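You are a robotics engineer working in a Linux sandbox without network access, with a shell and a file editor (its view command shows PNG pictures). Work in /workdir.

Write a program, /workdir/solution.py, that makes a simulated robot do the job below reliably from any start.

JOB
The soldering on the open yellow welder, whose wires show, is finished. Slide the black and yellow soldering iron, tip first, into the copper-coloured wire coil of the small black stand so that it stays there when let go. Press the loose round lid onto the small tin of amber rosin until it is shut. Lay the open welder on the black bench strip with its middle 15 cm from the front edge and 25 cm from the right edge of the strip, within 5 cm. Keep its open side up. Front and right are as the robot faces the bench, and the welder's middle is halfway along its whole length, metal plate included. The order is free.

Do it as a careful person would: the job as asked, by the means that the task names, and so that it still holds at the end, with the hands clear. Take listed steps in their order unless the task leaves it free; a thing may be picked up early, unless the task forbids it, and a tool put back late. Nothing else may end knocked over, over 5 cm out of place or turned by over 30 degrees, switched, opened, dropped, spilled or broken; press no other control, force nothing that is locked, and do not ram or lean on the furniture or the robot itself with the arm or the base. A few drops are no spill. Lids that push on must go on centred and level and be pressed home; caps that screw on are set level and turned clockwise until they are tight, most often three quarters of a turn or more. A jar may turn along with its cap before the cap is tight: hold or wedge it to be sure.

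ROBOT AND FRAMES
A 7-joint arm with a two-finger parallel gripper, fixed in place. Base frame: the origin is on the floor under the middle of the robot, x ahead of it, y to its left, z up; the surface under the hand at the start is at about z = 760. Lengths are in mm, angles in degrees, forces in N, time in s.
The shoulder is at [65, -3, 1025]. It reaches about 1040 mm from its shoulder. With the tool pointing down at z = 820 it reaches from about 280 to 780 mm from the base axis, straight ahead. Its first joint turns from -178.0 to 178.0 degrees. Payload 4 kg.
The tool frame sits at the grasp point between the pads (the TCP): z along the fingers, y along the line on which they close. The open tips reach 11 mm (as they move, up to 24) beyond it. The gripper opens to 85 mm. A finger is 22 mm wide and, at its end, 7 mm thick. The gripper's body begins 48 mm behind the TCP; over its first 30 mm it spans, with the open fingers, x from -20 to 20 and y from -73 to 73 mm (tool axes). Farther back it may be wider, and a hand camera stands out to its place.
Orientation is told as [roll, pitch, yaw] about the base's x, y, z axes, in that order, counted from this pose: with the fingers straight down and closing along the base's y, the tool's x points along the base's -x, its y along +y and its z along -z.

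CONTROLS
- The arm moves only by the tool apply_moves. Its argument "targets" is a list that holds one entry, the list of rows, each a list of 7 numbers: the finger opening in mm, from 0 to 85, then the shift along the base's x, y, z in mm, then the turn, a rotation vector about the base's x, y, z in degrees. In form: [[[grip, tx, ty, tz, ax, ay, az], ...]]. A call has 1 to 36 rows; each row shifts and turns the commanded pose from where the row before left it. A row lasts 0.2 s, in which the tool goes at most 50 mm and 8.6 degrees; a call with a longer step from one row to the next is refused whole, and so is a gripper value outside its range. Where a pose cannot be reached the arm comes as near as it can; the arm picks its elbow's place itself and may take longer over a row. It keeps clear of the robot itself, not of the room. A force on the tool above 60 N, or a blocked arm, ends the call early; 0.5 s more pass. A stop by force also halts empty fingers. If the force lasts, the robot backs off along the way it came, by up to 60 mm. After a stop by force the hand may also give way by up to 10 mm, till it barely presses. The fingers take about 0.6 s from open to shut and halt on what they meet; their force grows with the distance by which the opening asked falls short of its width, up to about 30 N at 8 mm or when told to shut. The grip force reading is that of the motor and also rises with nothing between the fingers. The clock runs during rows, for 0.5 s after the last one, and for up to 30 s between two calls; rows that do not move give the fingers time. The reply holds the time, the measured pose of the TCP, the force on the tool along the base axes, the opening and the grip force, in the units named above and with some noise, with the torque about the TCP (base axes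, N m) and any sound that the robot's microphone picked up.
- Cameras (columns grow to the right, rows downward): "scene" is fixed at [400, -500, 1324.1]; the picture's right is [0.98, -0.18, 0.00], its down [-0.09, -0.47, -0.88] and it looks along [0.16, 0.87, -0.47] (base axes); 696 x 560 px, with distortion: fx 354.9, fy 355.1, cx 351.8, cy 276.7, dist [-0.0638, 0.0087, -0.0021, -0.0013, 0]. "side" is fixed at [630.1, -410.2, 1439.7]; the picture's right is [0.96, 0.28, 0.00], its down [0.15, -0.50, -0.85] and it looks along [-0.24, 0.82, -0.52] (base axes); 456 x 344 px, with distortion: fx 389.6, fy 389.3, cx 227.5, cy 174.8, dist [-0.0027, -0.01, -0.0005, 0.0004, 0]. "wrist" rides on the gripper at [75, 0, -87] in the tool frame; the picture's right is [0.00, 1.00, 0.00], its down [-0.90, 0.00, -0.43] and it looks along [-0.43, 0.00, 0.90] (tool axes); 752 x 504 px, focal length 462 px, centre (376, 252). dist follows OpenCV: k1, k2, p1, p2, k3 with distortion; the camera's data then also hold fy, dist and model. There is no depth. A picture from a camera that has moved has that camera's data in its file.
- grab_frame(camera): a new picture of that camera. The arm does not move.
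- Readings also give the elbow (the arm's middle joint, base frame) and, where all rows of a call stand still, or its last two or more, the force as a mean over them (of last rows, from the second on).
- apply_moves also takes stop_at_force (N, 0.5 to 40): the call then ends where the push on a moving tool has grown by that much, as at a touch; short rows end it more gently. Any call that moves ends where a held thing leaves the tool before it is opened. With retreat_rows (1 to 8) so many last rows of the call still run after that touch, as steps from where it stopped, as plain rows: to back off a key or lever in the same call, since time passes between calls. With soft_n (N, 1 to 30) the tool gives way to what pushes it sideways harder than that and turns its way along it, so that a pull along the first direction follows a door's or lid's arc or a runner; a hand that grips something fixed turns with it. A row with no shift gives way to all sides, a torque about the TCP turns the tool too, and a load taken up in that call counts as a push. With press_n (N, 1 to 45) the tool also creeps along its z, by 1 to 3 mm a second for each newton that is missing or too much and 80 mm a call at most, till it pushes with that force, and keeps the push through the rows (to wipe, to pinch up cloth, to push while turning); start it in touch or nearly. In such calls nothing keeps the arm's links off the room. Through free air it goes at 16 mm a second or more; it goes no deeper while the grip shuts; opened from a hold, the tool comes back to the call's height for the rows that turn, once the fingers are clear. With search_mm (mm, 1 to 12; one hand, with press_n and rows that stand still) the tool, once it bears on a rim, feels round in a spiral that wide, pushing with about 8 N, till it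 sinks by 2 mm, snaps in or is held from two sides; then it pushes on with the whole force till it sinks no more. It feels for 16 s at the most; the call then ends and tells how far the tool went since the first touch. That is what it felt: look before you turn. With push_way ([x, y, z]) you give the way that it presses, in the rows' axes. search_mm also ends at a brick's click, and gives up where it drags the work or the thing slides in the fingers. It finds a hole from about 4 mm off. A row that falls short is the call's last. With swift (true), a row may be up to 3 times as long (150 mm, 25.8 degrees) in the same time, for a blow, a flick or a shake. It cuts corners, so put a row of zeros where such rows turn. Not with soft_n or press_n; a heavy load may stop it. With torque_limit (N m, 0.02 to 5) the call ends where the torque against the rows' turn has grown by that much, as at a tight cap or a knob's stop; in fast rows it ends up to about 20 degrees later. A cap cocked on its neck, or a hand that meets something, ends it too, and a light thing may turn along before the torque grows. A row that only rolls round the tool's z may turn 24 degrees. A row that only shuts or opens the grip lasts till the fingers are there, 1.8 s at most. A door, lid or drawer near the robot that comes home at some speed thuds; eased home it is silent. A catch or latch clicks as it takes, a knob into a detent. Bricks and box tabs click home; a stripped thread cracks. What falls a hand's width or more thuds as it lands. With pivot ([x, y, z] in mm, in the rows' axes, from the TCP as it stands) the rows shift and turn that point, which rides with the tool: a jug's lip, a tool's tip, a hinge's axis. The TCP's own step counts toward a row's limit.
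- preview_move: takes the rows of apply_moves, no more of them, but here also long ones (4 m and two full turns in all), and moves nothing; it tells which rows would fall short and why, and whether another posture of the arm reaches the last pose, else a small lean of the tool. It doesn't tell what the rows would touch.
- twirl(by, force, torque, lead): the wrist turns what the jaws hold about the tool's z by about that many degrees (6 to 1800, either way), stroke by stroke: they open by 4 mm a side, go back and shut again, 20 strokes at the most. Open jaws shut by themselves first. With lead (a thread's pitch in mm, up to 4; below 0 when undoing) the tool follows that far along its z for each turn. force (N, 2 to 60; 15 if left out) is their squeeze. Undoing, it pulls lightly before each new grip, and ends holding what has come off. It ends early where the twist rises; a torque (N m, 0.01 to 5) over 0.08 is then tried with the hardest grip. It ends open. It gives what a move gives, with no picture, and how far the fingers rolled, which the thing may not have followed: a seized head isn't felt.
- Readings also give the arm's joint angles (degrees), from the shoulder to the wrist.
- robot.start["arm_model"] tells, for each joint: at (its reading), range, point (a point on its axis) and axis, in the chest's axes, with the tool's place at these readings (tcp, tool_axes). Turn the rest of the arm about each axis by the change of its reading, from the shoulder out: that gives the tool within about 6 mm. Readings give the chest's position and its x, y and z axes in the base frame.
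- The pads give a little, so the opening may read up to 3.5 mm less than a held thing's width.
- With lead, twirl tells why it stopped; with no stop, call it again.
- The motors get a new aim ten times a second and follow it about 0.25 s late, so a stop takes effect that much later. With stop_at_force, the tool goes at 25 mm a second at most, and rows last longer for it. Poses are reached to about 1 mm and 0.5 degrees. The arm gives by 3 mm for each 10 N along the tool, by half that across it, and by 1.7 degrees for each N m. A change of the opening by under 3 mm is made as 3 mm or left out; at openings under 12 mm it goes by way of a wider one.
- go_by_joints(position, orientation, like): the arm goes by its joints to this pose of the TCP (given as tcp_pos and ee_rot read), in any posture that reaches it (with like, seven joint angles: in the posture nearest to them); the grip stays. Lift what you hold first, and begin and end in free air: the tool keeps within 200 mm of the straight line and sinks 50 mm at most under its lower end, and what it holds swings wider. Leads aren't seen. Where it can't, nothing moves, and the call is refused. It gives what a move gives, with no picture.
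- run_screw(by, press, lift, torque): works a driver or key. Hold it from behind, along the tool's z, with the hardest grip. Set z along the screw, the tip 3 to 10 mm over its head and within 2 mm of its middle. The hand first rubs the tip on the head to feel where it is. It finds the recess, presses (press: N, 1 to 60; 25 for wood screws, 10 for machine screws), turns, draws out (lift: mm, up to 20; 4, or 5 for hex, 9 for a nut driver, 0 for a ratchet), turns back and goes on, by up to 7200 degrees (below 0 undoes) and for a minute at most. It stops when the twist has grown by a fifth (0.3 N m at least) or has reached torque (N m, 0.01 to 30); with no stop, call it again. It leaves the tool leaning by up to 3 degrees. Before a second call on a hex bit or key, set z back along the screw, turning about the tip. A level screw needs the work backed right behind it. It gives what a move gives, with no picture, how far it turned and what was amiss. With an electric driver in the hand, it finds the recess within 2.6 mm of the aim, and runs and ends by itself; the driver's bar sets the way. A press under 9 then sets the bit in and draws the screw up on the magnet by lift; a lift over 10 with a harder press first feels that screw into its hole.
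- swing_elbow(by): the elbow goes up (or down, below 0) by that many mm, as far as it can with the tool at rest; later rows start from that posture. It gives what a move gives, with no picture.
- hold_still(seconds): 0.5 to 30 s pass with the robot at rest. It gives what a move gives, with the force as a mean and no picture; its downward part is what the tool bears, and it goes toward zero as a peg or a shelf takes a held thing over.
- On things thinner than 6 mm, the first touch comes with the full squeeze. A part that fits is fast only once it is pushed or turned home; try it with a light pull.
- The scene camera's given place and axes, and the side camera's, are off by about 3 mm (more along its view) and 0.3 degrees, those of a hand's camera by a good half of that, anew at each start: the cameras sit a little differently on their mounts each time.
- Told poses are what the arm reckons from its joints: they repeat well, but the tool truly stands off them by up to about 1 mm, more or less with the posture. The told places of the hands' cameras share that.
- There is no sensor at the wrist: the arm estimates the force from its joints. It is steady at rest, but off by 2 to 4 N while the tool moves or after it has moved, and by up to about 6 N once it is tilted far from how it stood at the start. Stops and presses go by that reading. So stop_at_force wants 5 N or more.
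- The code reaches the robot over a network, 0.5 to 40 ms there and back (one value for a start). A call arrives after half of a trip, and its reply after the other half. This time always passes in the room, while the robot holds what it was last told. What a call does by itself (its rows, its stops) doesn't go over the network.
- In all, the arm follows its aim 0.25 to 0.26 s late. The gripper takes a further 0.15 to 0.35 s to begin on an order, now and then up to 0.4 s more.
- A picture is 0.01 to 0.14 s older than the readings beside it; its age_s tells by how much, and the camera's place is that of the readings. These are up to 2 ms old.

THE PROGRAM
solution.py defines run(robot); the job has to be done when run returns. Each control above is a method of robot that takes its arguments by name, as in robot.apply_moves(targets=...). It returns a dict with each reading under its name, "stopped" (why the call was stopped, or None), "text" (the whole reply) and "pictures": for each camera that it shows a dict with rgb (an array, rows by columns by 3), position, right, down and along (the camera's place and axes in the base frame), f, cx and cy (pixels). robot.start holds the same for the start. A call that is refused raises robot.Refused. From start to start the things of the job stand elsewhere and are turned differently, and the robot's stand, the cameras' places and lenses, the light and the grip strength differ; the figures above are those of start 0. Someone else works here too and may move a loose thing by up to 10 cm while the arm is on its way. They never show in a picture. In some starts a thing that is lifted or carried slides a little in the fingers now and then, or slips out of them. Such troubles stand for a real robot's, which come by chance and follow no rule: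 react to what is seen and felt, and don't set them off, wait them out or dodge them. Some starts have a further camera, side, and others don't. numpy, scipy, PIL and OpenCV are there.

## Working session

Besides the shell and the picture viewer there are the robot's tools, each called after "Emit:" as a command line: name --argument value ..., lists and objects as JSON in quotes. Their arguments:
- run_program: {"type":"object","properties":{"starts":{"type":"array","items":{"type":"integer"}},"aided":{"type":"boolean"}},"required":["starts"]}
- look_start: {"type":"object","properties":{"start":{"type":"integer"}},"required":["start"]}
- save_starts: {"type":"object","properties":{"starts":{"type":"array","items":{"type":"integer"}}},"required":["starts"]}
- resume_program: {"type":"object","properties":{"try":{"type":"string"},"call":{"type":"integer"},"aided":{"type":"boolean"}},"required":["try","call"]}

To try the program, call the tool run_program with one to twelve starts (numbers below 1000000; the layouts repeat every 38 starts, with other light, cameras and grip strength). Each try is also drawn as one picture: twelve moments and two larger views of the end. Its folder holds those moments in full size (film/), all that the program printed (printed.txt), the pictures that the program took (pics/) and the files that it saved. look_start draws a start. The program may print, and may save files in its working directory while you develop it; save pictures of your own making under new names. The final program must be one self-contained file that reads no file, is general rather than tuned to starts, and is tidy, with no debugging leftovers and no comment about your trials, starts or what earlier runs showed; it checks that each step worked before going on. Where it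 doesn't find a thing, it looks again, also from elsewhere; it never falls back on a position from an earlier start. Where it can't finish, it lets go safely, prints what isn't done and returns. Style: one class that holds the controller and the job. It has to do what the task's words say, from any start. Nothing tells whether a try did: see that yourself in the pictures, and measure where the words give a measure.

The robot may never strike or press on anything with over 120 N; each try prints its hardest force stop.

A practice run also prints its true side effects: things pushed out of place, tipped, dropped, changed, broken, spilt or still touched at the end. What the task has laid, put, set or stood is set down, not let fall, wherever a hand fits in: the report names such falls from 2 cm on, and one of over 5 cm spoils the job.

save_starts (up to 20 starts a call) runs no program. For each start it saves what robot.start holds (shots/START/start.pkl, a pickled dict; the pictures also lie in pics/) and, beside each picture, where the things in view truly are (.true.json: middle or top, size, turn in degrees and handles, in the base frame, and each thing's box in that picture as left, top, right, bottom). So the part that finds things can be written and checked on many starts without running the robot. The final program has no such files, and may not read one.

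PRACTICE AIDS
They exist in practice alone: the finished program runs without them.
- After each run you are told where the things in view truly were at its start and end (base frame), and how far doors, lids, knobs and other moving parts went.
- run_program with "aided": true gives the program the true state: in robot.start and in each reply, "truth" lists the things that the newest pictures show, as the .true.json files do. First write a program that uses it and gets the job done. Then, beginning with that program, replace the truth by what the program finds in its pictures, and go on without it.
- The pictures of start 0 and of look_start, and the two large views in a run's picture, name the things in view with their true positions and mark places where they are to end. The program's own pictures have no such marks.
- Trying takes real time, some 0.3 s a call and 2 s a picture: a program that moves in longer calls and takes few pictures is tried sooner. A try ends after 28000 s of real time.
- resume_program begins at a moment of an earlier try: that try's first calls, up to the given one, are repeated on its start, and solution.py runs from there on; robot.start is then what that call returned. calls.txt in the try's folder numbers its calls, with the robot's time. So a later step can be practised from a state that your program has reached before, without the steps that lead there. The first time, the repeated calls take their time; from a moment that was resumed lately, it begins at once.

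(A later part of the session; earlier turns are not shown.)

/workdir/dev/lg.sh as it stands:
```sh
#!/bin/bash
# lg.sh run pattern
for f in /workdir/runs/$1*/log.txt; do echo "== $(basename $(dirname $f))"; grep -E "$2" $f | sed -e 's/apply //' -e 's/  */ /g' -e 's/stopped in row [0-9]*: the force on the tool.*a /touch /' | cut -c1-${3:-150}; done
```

Emit:
run_program --starts '[80,81,82,83,84,85,86,87,88,89,90,91]'

```text
start 80: the program ran to its end; ended at 179 s after 124 calls; force stops 0; side effects: none; picture: runs/031_start80/film.png
truly, at the start (base frame, mm): soldering iron middle [531.0, -122.0, 773.0], turned 9.0 degrees; iron stand coil top [600.0, 149.0, 795.0], turned 179.0 degrees; rosin tin middle [584.0, 435.0, 770.0], turned 99.0 degrees; open welder middle [690.0, -224.0, 786.0], turned -79.0 degrees; black bench strip top [505.0, 240.0, 760.0], turned -90.0 degrees; short screw middle [680.0, -5.0, 762.0], turned -70.0 degrees; stripped cord end middle [659.0, -318.0, 763.0], turned 117.0 degrees; iron stand middle [570.0, 150.0, 804.0], turned -90.0 degrees; iron cord middle [885.0, -125.0, 1037.0]
truly, at the end (base frame, mm): soldering iron middle [526.0, 151.0, 840.0], turned -93.0 degrees; iron stand coil top [600.0, 150.0, 795.0], turned 179.0 degrees; rosin tin middle [589.0, 439.0, 770.0], turned 98.0 degrees; open welder middle [510.0, -203.0, 786.0], turned -79.0 degrees; black bench strip top [505.0, 240.0, 760.0], turned -90.0 degrees; stripped cord end middle [659.0, -318.0, 763.0], turned 117.0 degrees; cord tail middle [691.0, -363.0, 766.0]; strain relief middle [726.0, -405.0, 768.0], turned -51.0 degrees; iron stand middle [570.0, 150.0, 804.0], turned -90.0 degrees; long-nose pliers middle [764.0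, 33.0, 766.0], turned -35.0 degrees; long bolt middle [772.0, -407.0, 763.0], turned 19.0 degrees; iron cord middle [828.0, 10.0, 1058.0]
truly, parts that move: pliers handle turns from 0 (shut) to 28 (open) degrees: 0 at the start, 0 to 0 on the way, 0 at the end
Done: the tin is shut, the iron is in its stand and the welder is in its place.

start 81: the program ran to its end; ended at 205 s after 144 calls; force stops 0; side effects: none; picture: runs/031_start81/film.png
truly, at the start (base frame, mm): soldering iron middle [462.0, 290.0, 773.0], turned 54.0 degrees; iron stand coil top [318.0, 530.0, 795.0], turned -136.0 degrees; rosin tin middle [210.0, 637.0, 770.0], turned -119.0 degrees; open welder middle [646.0, 330.0, 786.0], turned -34.0 degrees; black bench strip top [187.0, 527.0, 760.0], turned -45.0 degrees; stripped cord end middle [690.0, 242.0, 763.0], turned 162.0 degrees; short screw middle [484.0, 478.0, 762.0], turned -25.0 degrees; cord tail middle [745.0, 233.0, 766.0]; solder wire middle [660.0, 431.0, 761.0], turned -45.0 degrees
truly, at the end (base frame, mm): soldering iron middle [265.0, 479.0, 840.0], turned -50.0 degrees; iron stand coil top [318.0, 530.0, 795.0], turned -136.0 degrees; rosin tin middle [210.0, 644.0, 770.0], turned -118.0 degrees; open welder middle [507.0, 220.0, 786.0], turned -34.0 degrees; black bench strip top [187.0, 527.0, 760.0], turned -45.0 degrees; stripped cord end middle [690.0, 242.0, 763.0], turned 162.0 degrees; cord tail middle [745.0, 233.0, 766.0]; strain relief middle [800.0, 227.0, 768.0], turned -6.0 degrees; iron stand middle [297.0, 510.0, 804.0], turned -45.0 degrees; long-nose pliers middle [516.0, 564.0, 766.0], turned 10.0 degrees; iron cord middle [577.0, 595.0, 1056.0]
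truly, parts that move: pliers handle turns from 0 (shut) to 28 (open) degrees: 0 at the start, 0 to 0 on the way, 0 at the end
Setback: the iron slipped out of the fingers.
Done: the tin is shut, the iron is in its stand and the welder is in its place.

start 82: the program ran to its end; ended at 208 s after 139 calls; force stops 0; side effects: none; picture: runs/031_start82/film.png
truly, at the start (base frame, mm): soldering iron middle [391.0, 290.0, 773.0], turned 54.0 degrees; iron stand coil top [247.0, 530.0, 795.0], turned -136.0 degrees; rosin tin middle [116.0, 643.0, 770.0], turned -90.0 degrees; open welder middle [575.0, 330.0, 786.0], turned -34.0 degrees; black bench strip top [116.0, 527.0, 760.0], turned -45.0 degrees; stripped cord end middle [620.0, 242.0, 763.0], turned 162.0 degrees; insulation offcut middle [632.0, 279.0, 761.0], turned -33.0 degrees; cord tail middle [675.0, 233.0, 766.0]; strain relief middle [729.0, 227.0, 768.0], turned -6.0 degrees; solder wire middle [590.0, 431.0, 761.0], turned -45.0 degrees; long bolt middle [763.0, 259.0, 763.0], turned 64.0 degrees; short screw middle [579.0, 482.0, 762.0], turned -28.0 degrees; iron cord middle [643.0, 538.0, 1037.0]; long bolt middle [783.0, 219.0, 763.0], turned -85.0 degrees
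truly, at the end (base frame, mm): soldering iron middle [194.0, 479.0, 840.0], turned -47.0 degrees; iron stand coil top [247.0, 531.0, 795.0], turned -135.0 degrees; rosin tin middle [117.0, 647.0, 770.0], turned -89.0 degrees; open welder middle [436.0, 221.0, 786.0], turned -34.0 degrees; black bench strip top [116.0, 527.0, 760.0], turned -45.0 degrees; cord tail middle [675.0, 233.0, 766.0]; strain relief middle [729.0, 227.0, 768.0], turned -6.0 degrees; iron stand middle [226.0, 510.0, 804.0], turned -44.0 degrees; long-nose pliers middle [446.0, 564.0, 766.0], turned 10.0 degrees; long bolt middle [763.0, 259.0, 763.0], turned 64.0 degrees; iron cord middle [508.0, 592.0, 1058.0]; long bolt middle [731.0, 385.0, 763.0], turned -104.0 degrees; long bolt middle [736.0, 371.0, 763.0], turned 74.0 degrees
truly, parts that move: pliers handle turns from 0 (shut) to 28 (open) degrees: 0 at the start, 0 to 0 on the way, 0 at the end
Setback: the iron slipped out of the fingers.
Done: the tin is shut, the iron is in its stand and the welder is in its place.

start 83: the program ran to its end; ended at 241 s after 160 calls; force stops 0; side effects: none; picture: runs/031_start83/film.png
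truly, at the start (base frame, mm): soldering iron middle [426.0, 254.0, 773.0], turned 54.0 degrees; iron stand coil top [283.0, 495.0, 795.0], turned -136.0 degrees; rosin tin middle [206.0, 307.0, 770.0], turned 162.0 degrees; open welder middle [611.0, 294.0, 786.0], turned -34.0 degrees; black bench strip top [152.0, 491.0, 760.0], turned -45.0 degrees; iron cord middle [678.0, 502.0, 1037.0]; short screw middle [449.0, 442.0, 762.0], turned -25.0 degrees; stripped cord end middle [655.0, 206.0, 763.0], turned 162.0 degrees; solder wire middle [625.0, 396.0, 761.0], turned -45.0 degrees; housing screw middle [578.0, 441.0, 762.0], turned 85.0 degrees; housing screw middle [567.0, 457.0, 762.0], turned 42.0 degrees; short screw middle [550.0, 467.0, 762.0], turned -49.0 degrees; short screw middle [614.0, 447.0, 762.0], turned -28.0 degrees; cord tail middle [710.0, 197.0, 766.0]; long-nose pliers middle [481.0, 529.0, 766.0], turned 10.0 degrees; strain relief middle [765.0, 192.0, 768.0], turned -6.0 degrees
truly, at the end (base frame, mm): soldering iron middle [238.0, 452.0, 840.0], turned -50.0 degrees; iron stand coil top [292.0, 503.0, 795.0], turned -136.0 degrees; rosin tin middle [209.0, 312.0, 770.0], turned 162.0 degrees; open welder middle [467.0, 182.0, 786.0], turned -34.0 degrees; black bench strip top [152.0, 491.0, 760.0], turned -45.0 degrees; rosin tin lid middle [209.0, 312.0, 779.0], turned -65.0 degrees; stripped cord end middle [655.0, 206.0, 763.0], turned 162.0 degrees; cord tail middle [710.0, 197.0, 766.0]; solder wire middle [625.0, 396.0, 761.0], turned -45.0 degrees; strain relief middle [765.0, 192.0, 768.0], turned -6.0 degrees; iron stand middle [270.0, 483.0, 804.0], turned -45.0 degrees; long-nose pliers middle [481.0, 529.0,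 766.0], turned 10.0 degrees; long bolt middle [799.0, 223.0, 763.0], turned 64.0 degrees; iron cord middle [544.0, 561.0, 1052.0]; long bolt middle [751.0, 368.0, 763.0], turned -154.0 degrees
truly, parts that move: pliers handle turns from 0 (shut) to 28 (open) degrees: 0 at the start, 0 to 0 on the way, 0 at the end
Setback: the iron did not go into the coil.
Done: the tin is shut, the iron is in its stand and the welder is in its place.

start 84: the program ran to its end; ended at 687 s after 424 calls; force stops 0; side effects: none; picture: runs/031_start84/film.png
truly, at the start (base frame, mm): soldering iron middle [532.0, 290.0, 773.0], turned 54.0 degrees; iron stand coil top [389.0, 530.0, 795.0], turned -136.0 degrees; rosin tin middle [186.0, 680.0, 770.0], turned -143.0 degrees; open welder middle [717.0, 330.0, 786.0], turned -34.0 degrees; black bench strip top [258.0, 527.0, 760.0], turned -45.0 degrees; iron stand middle [367.0, 509.0, 804.0], turned -45.0 degrees; short screw middle [555.0, 478.0, 762.0], turned -25.0 degrees
truly, at the end (base frame, mm): soldering iron middle [508.0, 313.0, 773.0], turned 4.0 degrees; iron stand coil top [389.0, 530.0, 795.0], turned -136.0 degrees; rosin tin middle [186.0, 686.0, 770.0], turned -144.0 degrees; open welder middle [581.0, 209.0, 787.0], turned -12.0 degrees; black bench strip top [258.0, 527.0, 760.0], turned -45.0 degrees; cord tail middle [816.0, 233.0, 766.0]; strain relief middle [871.0, 227.0, 768.0], turned -6.0 degrees; iron stand middle [367.0, 509.0, 804.0], turned -45.0 degrees; iron cord middle [733.0, 533.0, 1040.0]; long-nose pliers middle [587.0, 564.0, 766.0], turned 10.0 degrees; long bolt middle [874.0, 369.0, 763.0], turned 69.0 degrees; long bolt middle [871.0,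 386.0, 763.0], turned -108.0 degrees; pliers handle middle [558.0, 587.0, 766.0], turned to -0.0 degrees (shut 0.0, open 28.0)
truly, parts that move: pliers handle turns from 0 (shut) to 28 (open) degrees: 0 at the start, 0 to 0 on the way, -0 at the end
Setback: the iron slipped out of the fingers.
Setback: the iron slipped out of the fingers.
Setback: the iron had to be laid down for a better grip.
Setback: the iron slipped out of the fingers.
Setback: the iron slipped out of the fingers.
Setback: the iron had to be laid down for a better grip.
Setback: the iron slipped out of the fingers.
Setback: the iron had to be laid down for a better grip.
Setback: the iron slipped out of the fingers.
Setback: the iron slipped out of the fingers.
Setback: the iron was not found.
Setback: the iron was not found.
Setback: the iron was not found.
Not done: the soldering iron is not in its stand.

start 85: the program ran to its end; ended at 184 s after 126 calls; force stops 0; side effects: none; picture: runs/031_start85/film.png
truly, at the start (base frame, mm): soldering iron middle [497.0, 255.0, 773.0], turned 54.0 degrees; iron stand coil top [354.0, 495.0, 795.0], turned -136.0 degrees; rosin tin middle [271.0, 368.0, 770.0], turned 20.0 degrees; open welder middle [681.0, 294.0, 786.0], turned -34.0 degrees; black bench strip top [223.0, 492.0, 760.0], turned -45.0 degrees; iron stand middle [332.0, 474.0, 804.0], turned -45.0 degrees; short screw middle [520.0, 442.0, 762.0], turned -25.0 degrees; rosin tin lid middle [92.0, 545.0, 764.0], turned -45.0 degrees; heater plate middle [358.0, 629.0, 771.0], turned -47.0 degrees; long-nose pliers middle [552.0, 529.0, 766.0], turned 10.0 degrees; pliers handle middle [523.0, 551.0, 766.0], turned to 0.0 degrees (shut 0.0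, open 28.0); heater plate middle [419.0, 665.0, 771.0], turned -45.0 degrees
truly, at the end (base frame, mm): soldering iron middle [300.0, 443.0, 840.0], turned -51.0 degrees; iron stand coil top [353.0, 495.0, 795.0], turned -136.0 degrees; rosin tin middle [274.0, 373.0, 770.0], turned 21.0 degrees; open welder middle [538.0, 187.0, 786.0], turned -34.0 degrees; black bench strip top [223.0, 492.0, 760.0], turned -45.0 degrees; stripped cord end middle [726.0, 206.0, 763.0], turned 162.0 degrees; rosin tin lid middle [274.0, 373.0, 779.0], turned -71.0 degrees; cord tail middle [781.0, 197.0, 766.0]; solder wire middle [696.0, 396.0, 761.0], turned -45.0 degrees; strain relief middle [835.0, 192.0, 768.0], turned -6.0 degrees; iron stand middle [332.0, 474.0, 804.0], turned -45.0 degrees; long-nose pliers middle [552.0, 529.0, 766.0], turned 10.0 degrees; iron cord middle [611.0, 559.0, 1054.0]; long bolt middle [869.0, 223.0, 763.0], turned 64.0 degrees; long bolt middle [821.0, 368.0, 763.0], turned -154.0 degrees; pliers handle middle [523.0, 551.0, 766.0], turned to -0.0 degrees (shut 0.0, open 28.0)
truly, parts that move: pliers handle turns from 0 (shut) to 28 (open) degrees: 0 at the start, 0 to 0 on the way, -0 at the end
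Done: the tin is shut, the iron is in its stand and the welder is in its place.

start 86: the program ran to its end; ended at 240 s after 161 calls; force stops 0; side effects: none; picture: runs/031_start86/film.png
truly, at the start (base frame, mm): soldering iron middle [461.0, 361.0, 773.0], turned 54.0 degrees; iron stand coil top [318.0, 601.0, 795.0], turned -136.0 degrees; rosin tin middle [203.0, 616.0, 770.0], turned 128.0 degrees; open welder middle [646.0, 401.0, 786.0], turned -34.0 degrees; black bench strip top [187.0, 598.0, 760.0], turned -45.0 degrees
truly, at the end (base frame, mm): soldering iron middle [271.0, 555.0, 840.0], turned -52.0 degrees; iron stand coil top [324.0, 606.0, 795.0], turned -136.0 degrees; rosin tin middle [202.0, 621.0, 770.0], turned 127.0 degrees; open welder middle [504.0, 290.0, 786.0], turned -34.0 degrees; black bench strip top [187.0, 598.0, 760.0], turned -45.0 degrees; cord tail middle [745.0, 303.0, 766.0]; solder wire middle [660.0, 502.0, 761.0], turned -45.0 degrees; strain relief middle [800.0, 298.0, 768.0], turned -6.0 degrees; iron stand middle [302.0, 586.0, 804.0], turned -45.0 degrees; long-nose pliers middle [516.0, 635.0, 766.0], turned 10.0 degrees; long bolt middle [834.0, 330.0, 763.0], turned 64.0 degrees; iron cord middle [578.0, 664.0, 1052.0]
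truly, parts that move: pliers handle turns from 0 (shut) to 28 (open) degrees: 0 at the start, 0 to 0 on the way, 0 at the end
Setback: the iron did not go into the coil.
Done: the tin is shut, the iron is in its stand and the welder is in its place.

start 87: the program ran to its end; ended at 172 s after 123 calls; force stops 0; side effects: none; picture: runs/031_start87/film.png
truly, at the start (base frame, mm): soldering iron middle [426.0, 325.0, 773.0], turned 54.0 degrees; iron stand coil top [283.0, 565.0, 795.0], turned -136.0 degrees; rosin tin middle [69.0, 695.0, 770.0], turned -124.0 degrees; open welder middle [611.0, 365.0, 786.0], turned -34.0 degrees; black bench strip top [152.0, 562.0, 760.0], turned -45.0 degrees; rosin tin lid middle [21.0, 615.0, 764.0], turned -45.0 degrees; iron stand middle [262.0, 544.0, 804.0], turned -45.0 degrees
truly, at the end (base frame, mm): soldering iron middle [230.0, 514.0, 840.0], turned -50.0 degrees; iron stand coil top [283.0, 565.0, 795.0], turned -136.0 degrees; rosin tin middle [68.0, 701.0, 770.0], turned -125.0 degrees; open welder middle [470.0, 255.0, 786.0], turned -34.0 degrees; black bench strip top [152.0, 562.0, 760.0], turned -45.0 degrees; stripped cord end middle [655.0, 277.0, 763.0], turned 162.0 degrees; cord tail middle [710.0, 268.0, 766.0]; solder wire middle [625.0, 466.0, 761.0], turned -45.0 degrees; strain relief middle [765.0, 262.0, 768.0], turned -6.0 degrees; iron stand middle [262.0, 545.0, 804.0], turned -45.0 degrees; long-nose pliers middle [481.0, 599.0, 766.0], turned 10.0 degrees; long bolt middle [799.0, 294.0, 763.0], turned 64.0 degrees; iron cord middle [541.0, 627.0, 1054.0]; long bolt middle [751.0, 439.0, 763.0], turned -154.0 degrees; long bolt middle [819.0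, 254.0, 763.0], turned -85.0 degrees; long bolt middle [807.0, 326.0, 763.0], turned -122.0 degrees
truly, parts that move: pliers handle turns from 0 (shut) to 28 (open) degrees: 0 at the start, 0 to 0 on the way, 0 at the end
Done: the tin is shut, the iron is in its stand and the welder is in its place.

start 88: the program ran to its end; ended at 177 s after 126 calls; force stops 0; side effects: none; picture: runs/031_start88/film.png
truly, at the start (base frame, mm): soldering iron middle [462.0, 219.0, 773.0], turned 54.0 degrees; iron stand coil top [318.0, 459.0, 795.0], turned -136.0 degrees; rosin tin middle [340.0, 330.0, 770.0], turned -132.0 degrees; open welder middle [646.0, 259.0, 786.0], turned -34.0 degrees; black bench strip top [187.0, 456.0, 760.0], turned -45.0 degrees; stripped cord end middle [690.0, 171.0, 763.0], turned 162.0 degrees; short screw middle [484.0, 407.0, 762.0], turned -25.0 degrees; iron cord middle [714.0, 467.0, 1037.0]
truly, at the end (base frame, mm): soldering iron middle [265.0, 408.0, 840.0], turned -50.0 degrees; iron stand coil top [318.0, 459.0, 795.0], turned -136.0 degrees; rosin tin middle [341.0, 336.0, 770.0], turned -132.0 degrees; open welder middle [503.0, 148.0, 786.0], turned -34.0 degrees; black bench strip top [187.0, 456.0, 760.0], turned -45.0 degrees; rosin tin lid middle [341.0, 336.0, 779.0], turned -56.0 degrees; cord tail middle [745.0, 162.0, 766.0]; strain relief middle [800.0, 157.0, 768.0], turned -6.0 degrees; iron stand middle [297.0, 439.0, 804.0], turned -45.0 degrees; long-nose pliers middle [516.0, 493.0, 766.0], turned 10.0 degrees; iron cord middle [576.0, 522.0, 1054.0]
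truly, parts that move: pliers handle turns from 0 (shut) to 28 (open) degrees: 0 at the start, 0 to 0 on the way, 0 at the end
Done: the tin is shut, the iron is in its stand and the welder is in its place.

start 89: the program ran to its end; ended at 173 s after 123 calls; force stops 0; side effects: none; picture: runs/031_start89/film.png
truly, at the start (base frame, mm): soldering iron middle [532.0, 290.0, 773.0], turned 54.0 degrees; iron stand coil top [389.0, 530.0, 795.0], turned -136.0 degrees; rosin tin middle [296.0, 579.0, 770.0], turned -12.0 degrees; open welder middle [717.0, 330.0, 786.0], turned -34.0 degrees; black bench strip top [258.0, 527.0, 760.0], turned -45.0 degrees; iron stand middle [367.0, 509.0, 804.0], turned -45.0 degrees; rosin tin lid middle [127.0, 580.0, 764.0], turned -45.0 degrees; heater plate middle [393.0, 664.0, 771.0], turned -47.0 degrees; short screw middle [555.0, 478.0, 762.0], turned -25.0 degrees
truly, at the end (base frame, mm): soldering iron middle [335.0, 479.0, 840.0], turned -50.0 degrees; iron stand coil top [389.0, 530.0, 795.0], turned -136.0 degrees; rosin tin middle [298.0, 584.0, 770.0], turned -11.0 degrees; open welder middle [573.0, 218.0, 786.0], turned -34.0 degrees; black bench strip top [258.0, 527.0, 760.0], turned -45.0 degrees; stripped cord end middle [761.0, 242.0, 763.0], turned 162.0 degrees; cord tail middle [816.0, 233.0, 766.0]; solder wire middle [731.0, 431.0, 761.0], turned -45.0 degrees; strain relief middle [871.0, 227.0, 768.0], turned -6.0 degrees; iron stand middle [367.0, 509.0, 804.0], turned -45.0 degrees; long-nose pliers middle [587.0, 564.0, 766.0], turned 10.0 degrees; long bolt middle [905.0, 259.0, 763.0], turned 64.0 degrees; iron cord middle [646.0, 592.0, 1055.0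]; long bolt middle [857.0, 404.0, 763.0], turned -154.0 degrees
truly, parts that move: pliers handle turns from 0 (shut) to 28 (open) degrees: 0 at the start, 0 to 0 on the way, 0 at the end
Done: the tin is shut, the iron is in its stand and the welder is in its place.

start 90: the program ran to its end; ended at 173 s after 123 calls; force stops 0; side effects: none; picture: runs/031_start90/film.png
truly, at the start (base frame, mm): soldering iron middle [462.0, 290.0, 773.0], turned 54.0 degrees; iron stand coil top [318.0, 530.0, 795.0], turned -136.0 degrees; rosin tin middle [214.0, 637.0, 770.0], turned -19.0 degrees; open welder middle [646.0, 330.0, 786.0], turned -34.0 degrees; black bench strip top [187.0, 527.0, 760.0], turned -45.0 degrees; stripped cord end middle [690.0, 242.0, 763.0], turned 162.0 degrees; short screw middle [484.0, 478.0, 762.0], turned -25.0 degrees; solder wire middle [660.0, 431.0, 761.0], turned -45.0 degrees; housing screw middle [613.0, 476.0, 762.0], turned 85.0 degrees; cord tail middle [745.0, 233.0, 766.0]; housing screw middle [602.0, 492.0, 762.0], turned 42.0 degrees; short screw middle [585.0, 503.0, 762.0], turned -49.0 degrees; iron cord middle [714.0, 538.0, 1037.0]; short screw middle [650.0, 482.0, 762.0], turned -28.0 degrees; long-nose pliers middle [516.0, 564.0, 766.0], turned 10.0 degrees; iron stand middle [297.0, 509.0, 804.0], turned -45.0 degrees
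truly, at the end (base frame, mm): soldering iron middle [265.0, 479.0, 840.0], turned -50.0 degrees; iron stand coil top [318.0, 530.0, 795.0], turned -136.0 degrees; rosin tin middle [215.0, 645.0, 770.0], turned -18.0 degrees; open welder middle [504.0, 223.0, 786.0], turned -34.0 degrees; black bench strip top [187.0, 527.0, 760.0], turned -45.0 degrees; stripped cord end middle [690.0, 242.0, 763.0], turned 162.0 degrees; cord tail middle [745.0, 233.0, 766.0]; solder wire middle [660.0, 431.0, 761.0], turned -45.0 degrees; strain relief middle [800.0, 227.0, 768.0], turned -6.0 degrees; iron stand middle [297.0, 509.0, 804.0], turned -45.0 degrees; long-nose pliers middle [516.0, 564.0, 766.0], turned 10.0 degrees; long bolt middle [834.0, 259.0, 763.0], turned 64.0 degrees; iron cord middle [578.0, 592.0, 1058.0]; long bolt middle [786.0, 404.0, 763.0], turned -154.0 degrees; pliers handle middle [488.0, 587.0, 766.0], turned to -0.0 degrees (shut 0.0, open 28.0); long bolt middle [802.0, 385.0, 763.0], turned -104.0 degrees
truly, parts that move: pliers handle turns from 0 (shut) to 28 (open) degrees: 0 at the start, 0 to 0 on the way, -0 at the end
Done: the tin is shut, the iron is in its stand and the welder is in its place.

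start 91: the program ran to its end; ended at 172 s after 122 calls; force stops 0; side effects: none; picture: runs/031_start91/film.png
truly, at the start (base frame, mm): soldering iron middle [426.0, 325.0, 773.0], turned 54.0 degrees; iron stand coil top [283.0, 565.0, 795.0], turned -136.0 degrees; rosin tin middle [152.0, 670.0, 770.0], turned -32.0 degrees; open welder middle [611.0, 365.0, 786.0], turned -34.0 degrees; black bench strip top [152.0, 562.0, 760.0], turned -45.0 degrees; iron stand middle [261.0, 545.0, 804.0], turned -45.0 degrees; short screw middle [449.0, 513.0, 762.0], turned -25.0 degrees; iron cord middle [678.0, 573.0, 1037.0]
truly, at the end (base frame, mm): soldering iron middle [229.0, 514.0, 840.0], turned -48.0 degrees; iron stand coil top [282.0, 566.0, 795.0], turned -135.0 degrees; rosin tin middle [153.0, 675.0, 770.0], turned -31.0 degrees; open welder middle [468.0, 253.0, 786.0], turned -34.0 degrees; black bench strip top [152.0, 562.0, 760.0], turned -45.0 degrees; stripped cord end middle [655.0, 277.0, 763.0], turned 162.0 degrees; cord tail middle [710.0, 268.0, 766.0]; strain relief middle [765.0, 263.0, 768.0], turned -6.0 degrees; iron stand middle [261.0, 545.0, 804.0], turned -44.0 degrees; long-nose pliers middle [481.0, 600.0, 766.0], turned 10.0 degrees; iron cord middle [543.0, 628.0, 1058.0]
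truly, parts that move: pliers handle turns from 0 (shut) to 28 (open) degrees: 0 at the start, 0 to 0 on the way, 0 at the end
Done: the tin is shut, the iron is in its stand and the welder is in its place.
```

```bash
cd /workdir/dev; cp ../solution.py sol_v1.py; cat main.py harness.py > ../solution.py; ls ../runs/031_start84 ../runs/031_start84/pics | head -20; sed -n 95,135p ../runs/031_start84/calls.txt | cut -c1-200
```

```text
../runs/031_start84:
calls.txt
film
film.png
pics
printed.txt
solution.py

../runs/031_start84/pics:
000_scene.json
000_scene.png
000_side.json
000_side.png
000_wrist.json
000_wrist.png
004_wrist.json
004_wrist.png
007_wrist.json
007_wrist.png
011_wrist.json
95 131.8 s apply_moves
96 133.6 s apply_moves
97 135.7 s apply_moves
98 136.8 s apply_moves
99 137.9 s apply_moves
100 139.4 s apply_moves
101 140.8 s apply_moves
102 148.4 s go_by_joints
103 149.2 s apply_moves
104 149.2 s grab_frame
105 151.7 s go_by_joints
106 152.5 s apply_moves
107 152.5 s grab_frame
108 152.8 s preview_move
109 157.4 s apply_moves
110 158.8 s apply_moves
111 158.8 s grab_frame
112 161.3 s apply_moves
113 163.1 s apply_moves
114 165.1 s apply_moves
115 167.8 s apply_moves
116 169.7 s apply_moves
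117 174.7 s apply_moves
118 175.8 s apply_moves
119 177.4 s apply_moves
120 178.3 s apply_moves
121 179.4 s apply_moves
122 180.6 s apply_moves
123 187.9 s go_by_joints
124 188.6 s apply_moves
125 188.7 s grab_frame
126 192.4 s go_by_joints
127 193.1 s apply_moves
128 193.2 s grab_frame
129 193.4 s preview_move
130 197.3 s apply_moves
131 198.6 s apply_moves
132 198.6 s grab_frame
133 201.1 s apply_moves
134 202.7 s apply_moves
135 204.3 s apply_moves
```

Emit:
run_program --starts '[83,84,86]' --aided true

```text
start 83: the program ran to its end; ended at 203 s after 138 calls; force stops 0; side effects: none; picture: runs/032_start83/film.png
truly, at the start (base frame, mm): soldering iron middle [426.0, 254.0, 773.0], turned 54.0 degrees; iron stand coil top [283.0, 495.0, 795.0], turned -136.0 degrees; rosin tin middle [206.0, 307.0, 770.0], turned 162.0 degrees; open welder middle [611.0, 294.0, 786.0], turned -34.0 degrees; black bench strip top [152.0, 491.0, 760.0], turned -45.0 degrees; iron cord middle [678.0, 502.0, 1037.0]; short screw middle [449.0, 442.0, 762.0], turned -25.0 degrees; stripped cord end middle [655.0, 206.0, 763.0], turned 162.0 degrees; solder wire middle [625.0, 396.0, 761.0], turned -45.0 degrees; housing screw middle [578.0, 441.0, 762.0], turned 85.0 degrees; housing screw middle [567.0, 457.0, 762.0], turned 42.0 degrees; short screw middle [550.0, 467.0, 762.0], turned -49.0 degrees; short screw middle [614.0, 447.0, 762.0], turned -28.0 degrees; cord tail middle [710.0, 197.0, 766.0]; long-nose pliers middle [481.0, 529.0, 766.0], turned 10.0 degrees; strain relief middle [765.0, 192.0, 768.0], turned -6.0 degrees
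truly, at the end (base frame, mm): soldering iron middle [230.0, 444.0, 840.0], turned -49.0 degrees; iron stand coil top [283.0, 495.0, 795.0], turned -136.0 degrees; rosin tin middle [209.0, 312.0, 770.0], turned 162.0 degrees; open welder middle [467.0, 182.0, 786.0], turned -34.0 degrees; black bench strip top [152.0, 491.0, 760.0], turned -45.0 degrees; rosin tin lid middle [209.0, 312.0, 779.0], turned -75.0 degrees; stripped cord end middle [655.0, 206.0, 763.0], turned 162.0 degrees; cord tail middle [710.0, 197.0, 766.0]; solder wire middle [625.0, 396.0, 761.0], turned -45.0 degrees; strain relief middle [765.0, 192.0, 768.0], turned -6.0 degrees; iron stand middle [262.0, 475.0, 804.0], turned -45.0 degrees; long-nose pliers middle [481.0, 529.0, 766.0], turned 10.0 degrees; long bolt middle [799.0, 223.0, 763.0], turned 64.0 degrees; iron cord middle [543.0, 558.0, 1058.0]; long bolt middle [751.0, 368.0, 763.0], turned -154.0 degrees
truly, parts that move: pliers handle turns from 0 (shut) to 28 (open) degrees: 0 at the start, 0 to 0 on the way, 0 at the end
Setback: the iron slipped out of the fingers.
Done: the tin is shut, the iron is in its stand and the welder is in its place.
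t 203.0 calls 138 pics 35 cpu 11

start 84: the program ran to its end; ended at 247 s after 161 calls; force stops 0; side effects: none; picture: runs/032_start84/film.png
truly, at the start (base frame, mm): soldering iron middle [532.0, 290.0, 773.0], turned 54.0 degrees; iron stand coil top [389.0, 530.0, 795.0], turned -136.0 degrees; rosin tin middle [186.0, 680.0, 770.0], turned -143.0 degrees; open welder middle [717.0, 330.0, 786.0], turned -34.0 degrees; black bench strip top [258.0, 527.0, 760.0], turned -45.0 degrees; iron stand middle [367.0, 509.0, 804.0], turned -45.0 degrees; short screw middle [555.0, 478.0, 762.0], turned -25.0 degrees
truly, at the end (base frame, mm): soldering iron middle [336.0, 479.0, 840.0], turned -51.0 degrees; iron stand coil top [389.0, 530.0, 795.0], turned -136.0 degrees; rosin tin middle [186.0, 684.0, 770.0], turned -144.0 degrees; open welder middle [573.0, 219.0, 786.0], turned -34.0 degrees; black bench strip top [258.0, 527.0, 760.0], turned -45.0 degrees; cord tail middle [816.0, 233.0, 766.0]; strain relief middle [871.0, 227.0, 768.0], turned -6.0 degrees; iron stand middle [367.0, 509.0, 804.0], turned -45.0 degrees; long-nose pliers middle [587.0, 564.0, 766.0], turned 10.0 degrees; iron cord middle [647.0, 594.0, 1054.0]
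truly, parts that move: pliers handle turns from 0 (shut) to 28 (open) degrees: 0 at the start, 0 to 0 on the way, 0 at the end
Setback: the iron slipped out of the fingers.
Setback: the iron had to be laid down for a better grip.
Done: the tin is shut, the iron is in its stand and the welder is in its place.
t 246.6 calls 161 pics 39 cpu 12

start 86: the program ran to its end; ended at 207 s after 140 calls; force stops 0; side effects: none; picture: runs/032_start86/film.png
truly, at the start (base frame, mm): soldering iron middle [461.0, 361.0, 773.0], turned 54.0 degrees; iron stand coil top [318.0, 601.0, 795.0], turned -136.0 degrees; rosin tin middle [203.0, 616.0, 770.0], turned 128.0 degrees; open welder middle [646.0, 401.0, 786.0], turned -34.0 degrees; black bench strip top [187.0, 598.0, 760.0], turned -45.0 degrees
truly, at the end (base frame, mm): soldering iron middle [265.0, 550.0, 840.0], turned -47.0 degrees; iron stand coil top [318.0, 601.0, 795.0], turned -136.0 degrees; rosin tin middle [202.0, 620.0, 770.0], turned 127.0 degrees; open welder middle [505.0, 290.0, 786.0], turned -34.0 degrees; black bench strip top [187.0, 598.0, 760.0], turned -45.0 degrees; cord tail middle [745.0, 303.0, 766.0]; solder wire middle [660.0, 502.0, 761.0], turned -45.0 degrees; strain relief middle [800.0, 298.0, 768.0], turned -6.0 degrees; iron stand middle [297.0, 581.0, 804.0], turned -45.0 degrees; long-nose pliers middle [516.0, 635.0, 766.0], turned 10.0 degrees; long bolt middle [834.0, 330.0, 763.0], turned 64.0 degrees; iron cord middle [577.0, 663.0, 1055.0]
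truly, parts that move: pliers handle turns from 0 (shut) to 28 (open) degrees: 0 at the start, 0 to 0 on the way, 0 at the end
Setback: the iron slipped out of the fingers.
Done: the tin is shut, the iron is in its stand and the welder is in its place.
t 206.8 calls 140 pics 35 cpu 11
```

```bash
cd /workdir/dev; cat > pm.py <<'E'
import sys,cv2,numpy as np,glob,os
cols,w=int(sys.argv[1]),int(sys.argv[2]); ims=[]
for a in sys.argv[3:]:
    r,sel=a.split(':')
    fs=sorted(glob.glob(f'/workdir/runs/{r}/pics/*_wrist.png'))
    for s in sel.split(','):
        lo,hi=(list(map(int,s.split('-')))*2)[:2]
        for f in fs:
            n=int(os.path.basename(f)[:3])
            if lo<=n<=hi:
                im=cv2.resize(cv2.imread(f),(w,w*504//752),interpolation=cv2.INTER_AREA); cv2.putText(im,f'{r[-2:]}:{n}',(4,16),0,0.55,(0,0,255),2); ims.append(im)
while len(ims)%cols: ims.append(ims[0]*0)
cv2.imwrite('/workdir/pics/a.png',np.vstack([np.hstack(ims[i:i+cols]) for i in range(0,len(ims),cols)])); print(len(ims))
E
ls ../runs/031_start84/pics/*wrist.png | sed 's/.*pics.//; s/_wrist.png//' | tr '\n' ' '; python pm.py 5 300 031_start84:88-275; ./lg.sh 032_start84 '.' 170 | sed -n '/take_iron/,$p' | head -70
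```

```text
000 004 007 011 014 018 022 025 029 033 038 043 049 056 060 074 077 081 085 090 094 102 105 109 113 126 129 134 151 154 159 163 170 173 177 182 189 192 196 212 216 220 230 233 238 253 256 261 265 271 274 278 288 291 295 308 311 314 318 321 324 327 330 333 336 340 343 346 349 352 356 359 362 365 368 372 375 378 381 384 387 390 393 397 400 403 406 409 412 416 419 422 425 428 431 434 437 440 444 447 450 453 456 460 463 466 469 472 35
72 100.4 x1.0 take_iron/hover/move [564.3 266. 884.9] F [1.4 0.5 0.7] w 48.0 q [ 5 80 -30 22 -16 115 121]
73 101.7 x0.9 take_iron/hover/move [564.5 265.9 817.6] F [0.9 1. 0.8] w 48.0 q [ 5 85 -29 22 -14 112 125]
 pic 18 _run_code/stow_iron/take_iron
 fit iron [533.6 288.5 773.3 144.1 1.7] 0.95 err [ 0. -0.3 0.4 0.1 -0.3]
75 104.3 x0.8 take/feel/move [564. 265.7 782.3] F [0.4 1.1 0.4] w 48.0 q [ 5 88 -28 20 -13 110 127]
76 105.9 x1.7 take_iron/take/set_opening [564. 265.5 782.5] F [0.5 0.8 0.7] w 20.4 q [ 5 88 -28 20 -13 111 127]
77 107.4 x3.3 aim_iron/carry/move [564.3 265.9 812.1] F [ 0.4 1.1 -0.7] w 20.4 q [ 5 86 -29 22 -14 111 126]
 pic 19 _run_code/stow_iron/aim_iron
 fit iron [533.8 288.4 803. 144. 1.4] 0.84 err [ 0.1 -0.4 0. 0. -0.6]
79 109.9 x3.5 aim_iron/carry/move [541. 283.6 958.2] F [ 0.5 0.6 -0.5] w 0.0 q [ 11 48 -23 56 -2 87 116] !! stopped in row 9: the held thing left the tool; the commande [
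80 111.5 x3.0 look_at/look_from/set_opening [541.1 283.6 958. ] F [ 0.7 0.5 -0.7] w 84.8 q [ 11 48 -23 56 -2 87 116]
81 119.2 x1.0 go_by locate/look_at/look_from [303.3 440.4 960.2] F [-0.6 0.9 0.3] w 85.2 q [ 68 17 4 108 10 32 -25]
82 120.0 x1.2 locate/look_at/look_from [303.3 440.4 960. ] F [-0.5 0.8 0.1] w 85.2 q [ 68 18 4 108 10 32 -25]
 pic 20 locate/look_at/look_from
 match stand [347.2 489.2 836. 43. -35. ] 1.00 err [ 0.7 0.1 -0.3 -1. 0. ]
 match iron [335.6 472. 843.8 42.7 -30. ] 0.04 err [-176.2 173.8 70.8 -111.3 -32. ]
 match iron [323.8 472. 849.8 46.8 -30. ] 0.04 err [-188. 173.9 76.8 -107.2 -32. ]
 match iron [323.1 471.8 855.8 46.1 -30. ] 0.04 err [-188.7 173.7 82.8 -107.9 -32. ]
 match iron [309.9 458.9 861.8 45.8 -30. ] 0.04 err [-201.9 160.7 88.8 -108.2 -32. ]
 match iron [309. 458.4 867.8 45.4 -30. ] 0.04 err [-202.8 160.2 94.8 -108.6 -32. ]
 match iron [299.7 449.7 873.8 46.3 -30. ] 0.03 err [-212.1 151.6 100.8 -107.7 -32. ]
 match iron [291.8 439.7 879.8 45.2 -30. ] 0.04 err [-220. 141.6 106.8 -108.8 -32. ]
 iron_in_coil 0.0
84 123.6 x0.9 go_by locate/look_at/look_from [469.8 257.1 959.7] F [-0.9 1.7 0.3] w 84.8 q [ 43 15 17 112 -18 31 26]
85 124.3 x0.9 locate/look_at/look_from [469.7 257.3 959.6] F [-0.9 1.8 0.4] w 84.8 q [ 43 15 17 112 -18 31 26]
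 pic 21 locate/look_at/look_from
 match iron [511.8 297.5 773. 152.9 1.6] 0.88 err [ 0. -0.6 0.1 -1.1 -0.4]
 fit iron [511.9 297.6 772.7 153.3 1.6] 1.00 err [ 0.1 -0.6 -0.2 -0.7 -0.4]
88 128.6 x0.9 take_iron/hover/move [548.1 279.4 884.6] F [ 0.6 0.8 -0.1] w 48.0 q [ 13 58 -18 51 -6 90 130]
89 130.0 x1.2 take_iron/hover/move [548.8 279.4 820.8] F [ 2.3 -0.4 1.5] w 48.0 q [ 13 62 -18 54 -5 83 131]
 pic 22 _run_code/stow_iron/take_iron
 fit iron [512. 297.9 773.2 153.4 2.1] 0.94 err [ 0.2 -0.3 0.3 -0.6 0.1]
91 132.3 x0.9 take/feel/move [548.6 279.7 786.3] F [ 1.2 0.1 -0.4] w 48.0 q [ 13 65 -18 55 -4 79 132]
92 134.0 x1.7 take_iron/take/set_opening [548.6 279.7 786.4] F [ 1.1 -0.1 -0.3] w 20.4 q [ 13 65 -18 55 -4 79 132]
93 135.9 x3.1 lay_iron_ready/carry/move [567.9 256.6 788.9] F [ 1.1 1.5 -1.1] w 19.9 q [ 11 66 -17 52 -3 82 133]
94 138.7 x3.2 lay_iron_ready/carry/move [567.8 256.6 886.5] F [ 0.4 1.2 -2.3] w 19.9 q [ 11 60 -18 47 -4 93 130]
95 139.8 x2.8 lay_down/carry/move [561.5 277.9 886.6] F [ 0.4 0.1 -1.2] w 19.9 q [ 11 55 -16 56 -10 83 120]
96 145.1 x2.8 lay_down/feel/move [561.2 278.4 788.6] F [0.5 1.1 0.6] w 19.9 q [ 10 62 -16 60 -8 72 123] !! stopped in row 22: the force on the tool changed by as much []
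97 146.2 x1.9 lay_down/feel/move [561.2 278.5 788.5] F [-1.1 0.3 5.7] w 19.9 q [ 10 62 -16 60 -8 72 123]
98 147.8 x1.9 lay_down/release/set_opening [561.2 278.4 788.5] F [0.2 1. 0.8] w 48.4 q [ 10 62 -17 60 -8 72 123]
99 149.3 x1.8 lay_down/release/move [561.3 278.2 840.6] F [ 0.7 0.8 -1.1] w 48.4 q [ 10 58 -17 58 -8 78 121]
100 150.3 x0.7 let_go/rise/move [561.5 278.8 859.9] F [ 0. 1.2 -0.6] w 48.4 q [ 10 57 -18 57 -8 80 120]
101 151.6 x0.8 look_at/look_from/set_opening [561.5 278.8 859.9] F [ 0.1 1. -0.7] w 85.2 q [ 10 57 -18 57 -8 80 120]
102 152.8 x0.7 look_at/look_from/move [561.5 278.2 930.4] F [-0.1 1. 0. ] w 85.2 q [ 10 53 -18 52 -9 89 118]
103 160.7 x0.8 go_by locate/look_at/look_from [303.3 440.5 960. ] F [-1.5 0.1 0.6] w 85.2 q [ 69 17 5 108 10 32 -24]
104 161.4 x1.2 locate/look_at/look_from [303.3 440.6 959.8] F [-1.4 0. 0.5] w 85.2 q [ 69 17 5 108 10 32 -24]
 pic 23 locate/look_at/look_from
 match stand [347.2 489.3 836. 43.1 -35. ] 1.00 err [ 0.6 0.2 -0.3 -0.9 0. ]
 match iron [335.6 472.1 843.8 42.7 -30. ] 0.04 err [-192. 166.3 70.8 -100.3 -32. ]
 match iron [323.4 472.4 849.8 46.5 -30. ] 0.04 err [-204.2 166.6 76.8 -96.5 -32. ]
 match iron [323.2 471.5 855.8 46.4 -30. ] 0.04 err [-204.4 165.7 82.8 -96.6 -32. ]
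 match iron [308.9 455. 861.8 40.9 -30. ] 0.03 err [-218.7 149.2 88.8 -102.1 -32. ]
 match iron [309. 458.3 867.8 45.5 -30. ] 0.04 err [-218.6 152.5 94.8 -97.5 -32. ]
 match iron [300. 449.2 873.8 46.7 -30. ] 0.03 err [-227.6 143.4 100.8 -96.3 -32. ]
 match iron [295. 446.4 879.8 46. -30. ] 0.03 err [-232.6 140.6 106.8 -97. -32. ]
 iron_in_coil 0.0
106 165.0 x0.8 go_by locate/look_at/look_from [479.7 262.7 960.8] F [-1. 0.9 -0.9] w 85.2 q [ 42 16 16 110 -18 32 26]
107 165.7 x0.8 locate/look_at/look_from [479.6 262.8 960.5] F [-0.8 0.9 -0.8] w 85.2 q [ 42 16 16 110 -18 32 26]
 pic 24 locate/look_at/look_from
 match iron [527.4 306.1 773. 142.1 1.6] 0.87 err [-0.2 0.3 0.1 -0.9 -0.4]
 fit iron [527.4 305.9 772.6 142.4 1.5] 1.00 err [-0.2 0.1 -0.3 -0.6 -0.5]
110 169.9 x0.7 take_iron/hover/move [557.5 283. 884.6] F [1.4 0.6 1.4] w 48.4 q [ 4 78 -32 27 -15 110 119]
111 171.2 x0.8 take_iron/hover/move [557.3 283.1 818. ] F [0.6 3.2 0.4] w 48.4 q [ 4 84 -31 27 -14 107 124]
 pic 25 _run_code/stow_iron/take_iron
 fit iron [526.8 306.5 771.8 142.4 2.2] 0.94 err [-0.8 0.7 -1.1 -0.6 0.2]
113 173.8 x0.8 take/feel/move [556.3 284.2 782.7] F [1.5 1.6 1.3] w 48.4 q [ 5 87 -30 26 -13 105 126]
114 175.6 x1.8 take_iron/take/set_opening [557.1 284.2 783. ] F [0.9 2.7 2.5] w 19.9 q [ 4 86 -30 27 -13 104 126]
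115 177.2 x2.3 aim_iron/carry/move [556.7 284.4 812.3] F [ 1. 1. -1.6] w 19.9 q [ 4 83 -31 28 -14 105 124]
 pic 26 _run_code/stow_iron/aim_iron
 fit iron [527.8 306.8 802.9 142.2 1.6] 0.85 err [ 0.2 -0. 0.9 -0.8 -0.4]
```

View /workdir/pics/a.png

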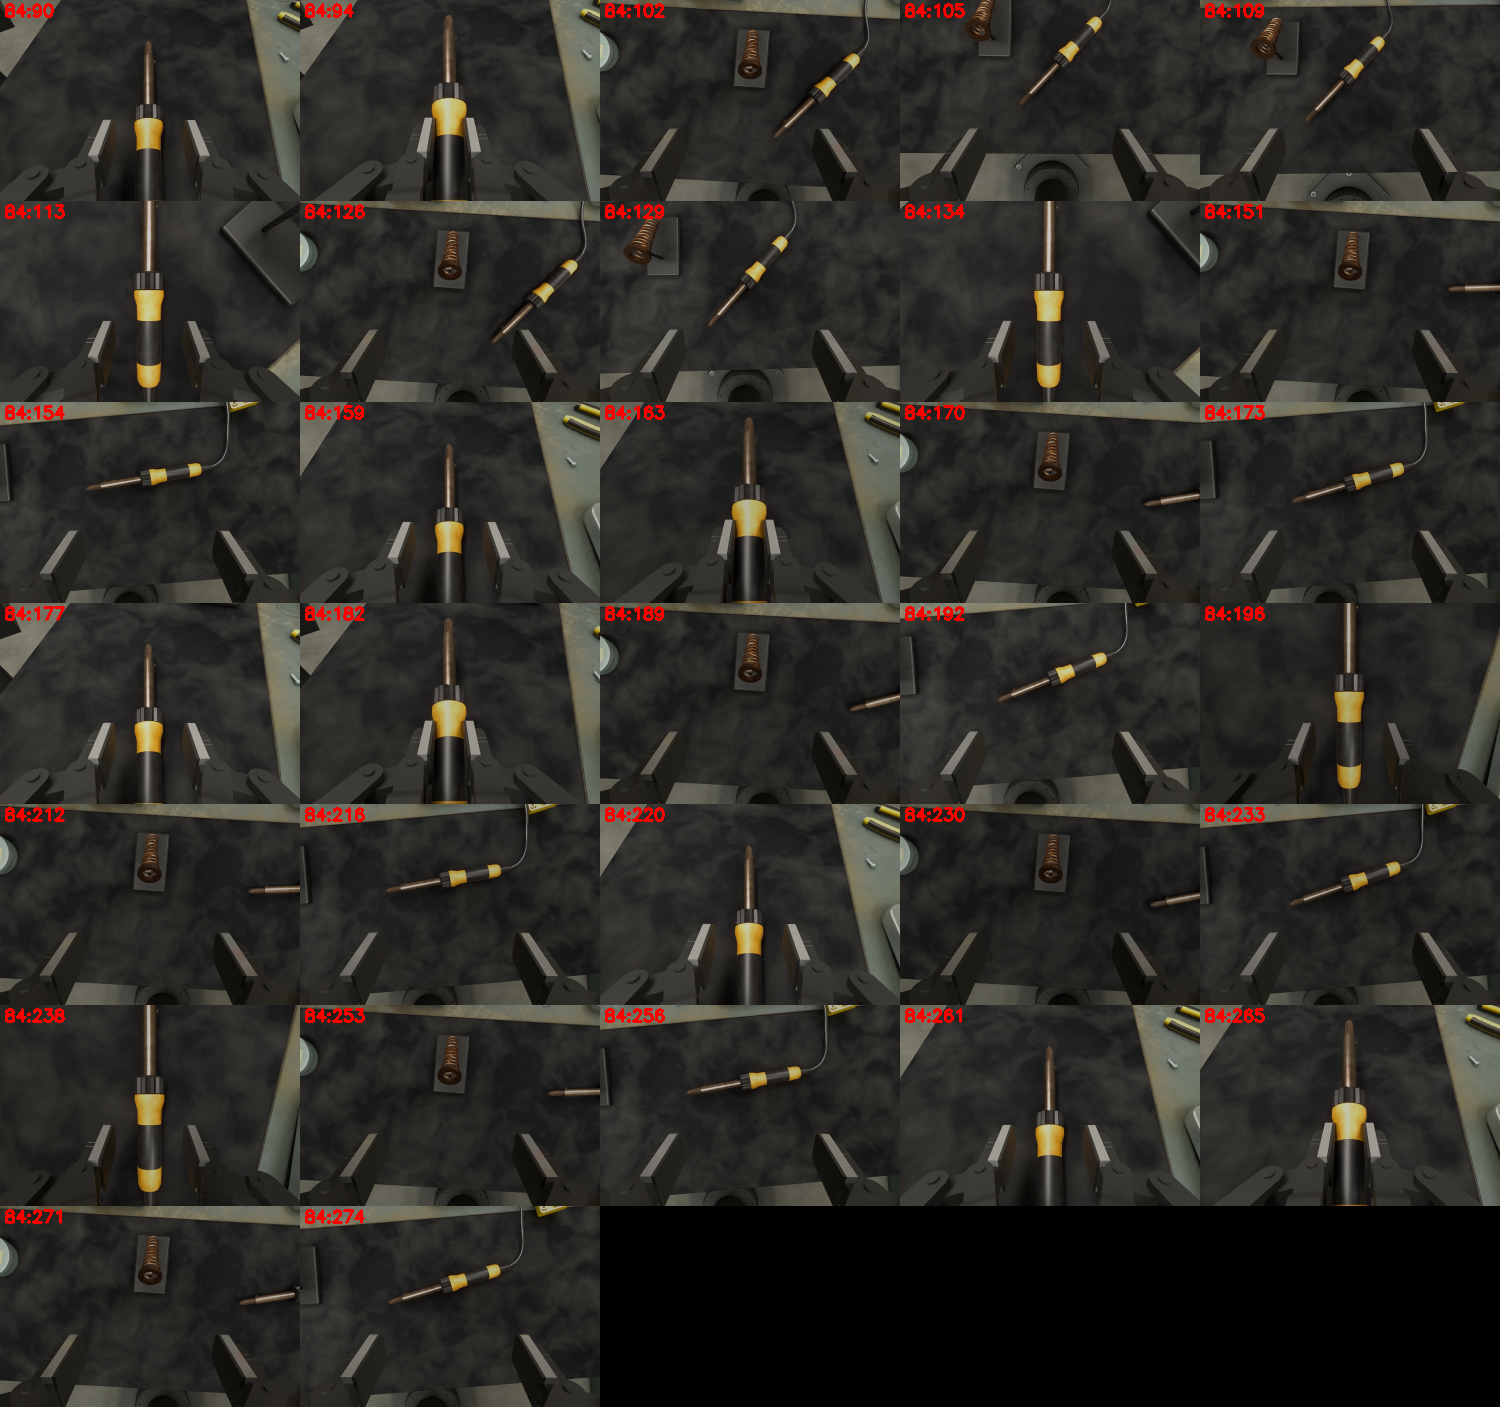

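```bash
cd /workdir/dev; python pm.py 5 300 031_start84:278-372
```

```text
25
```

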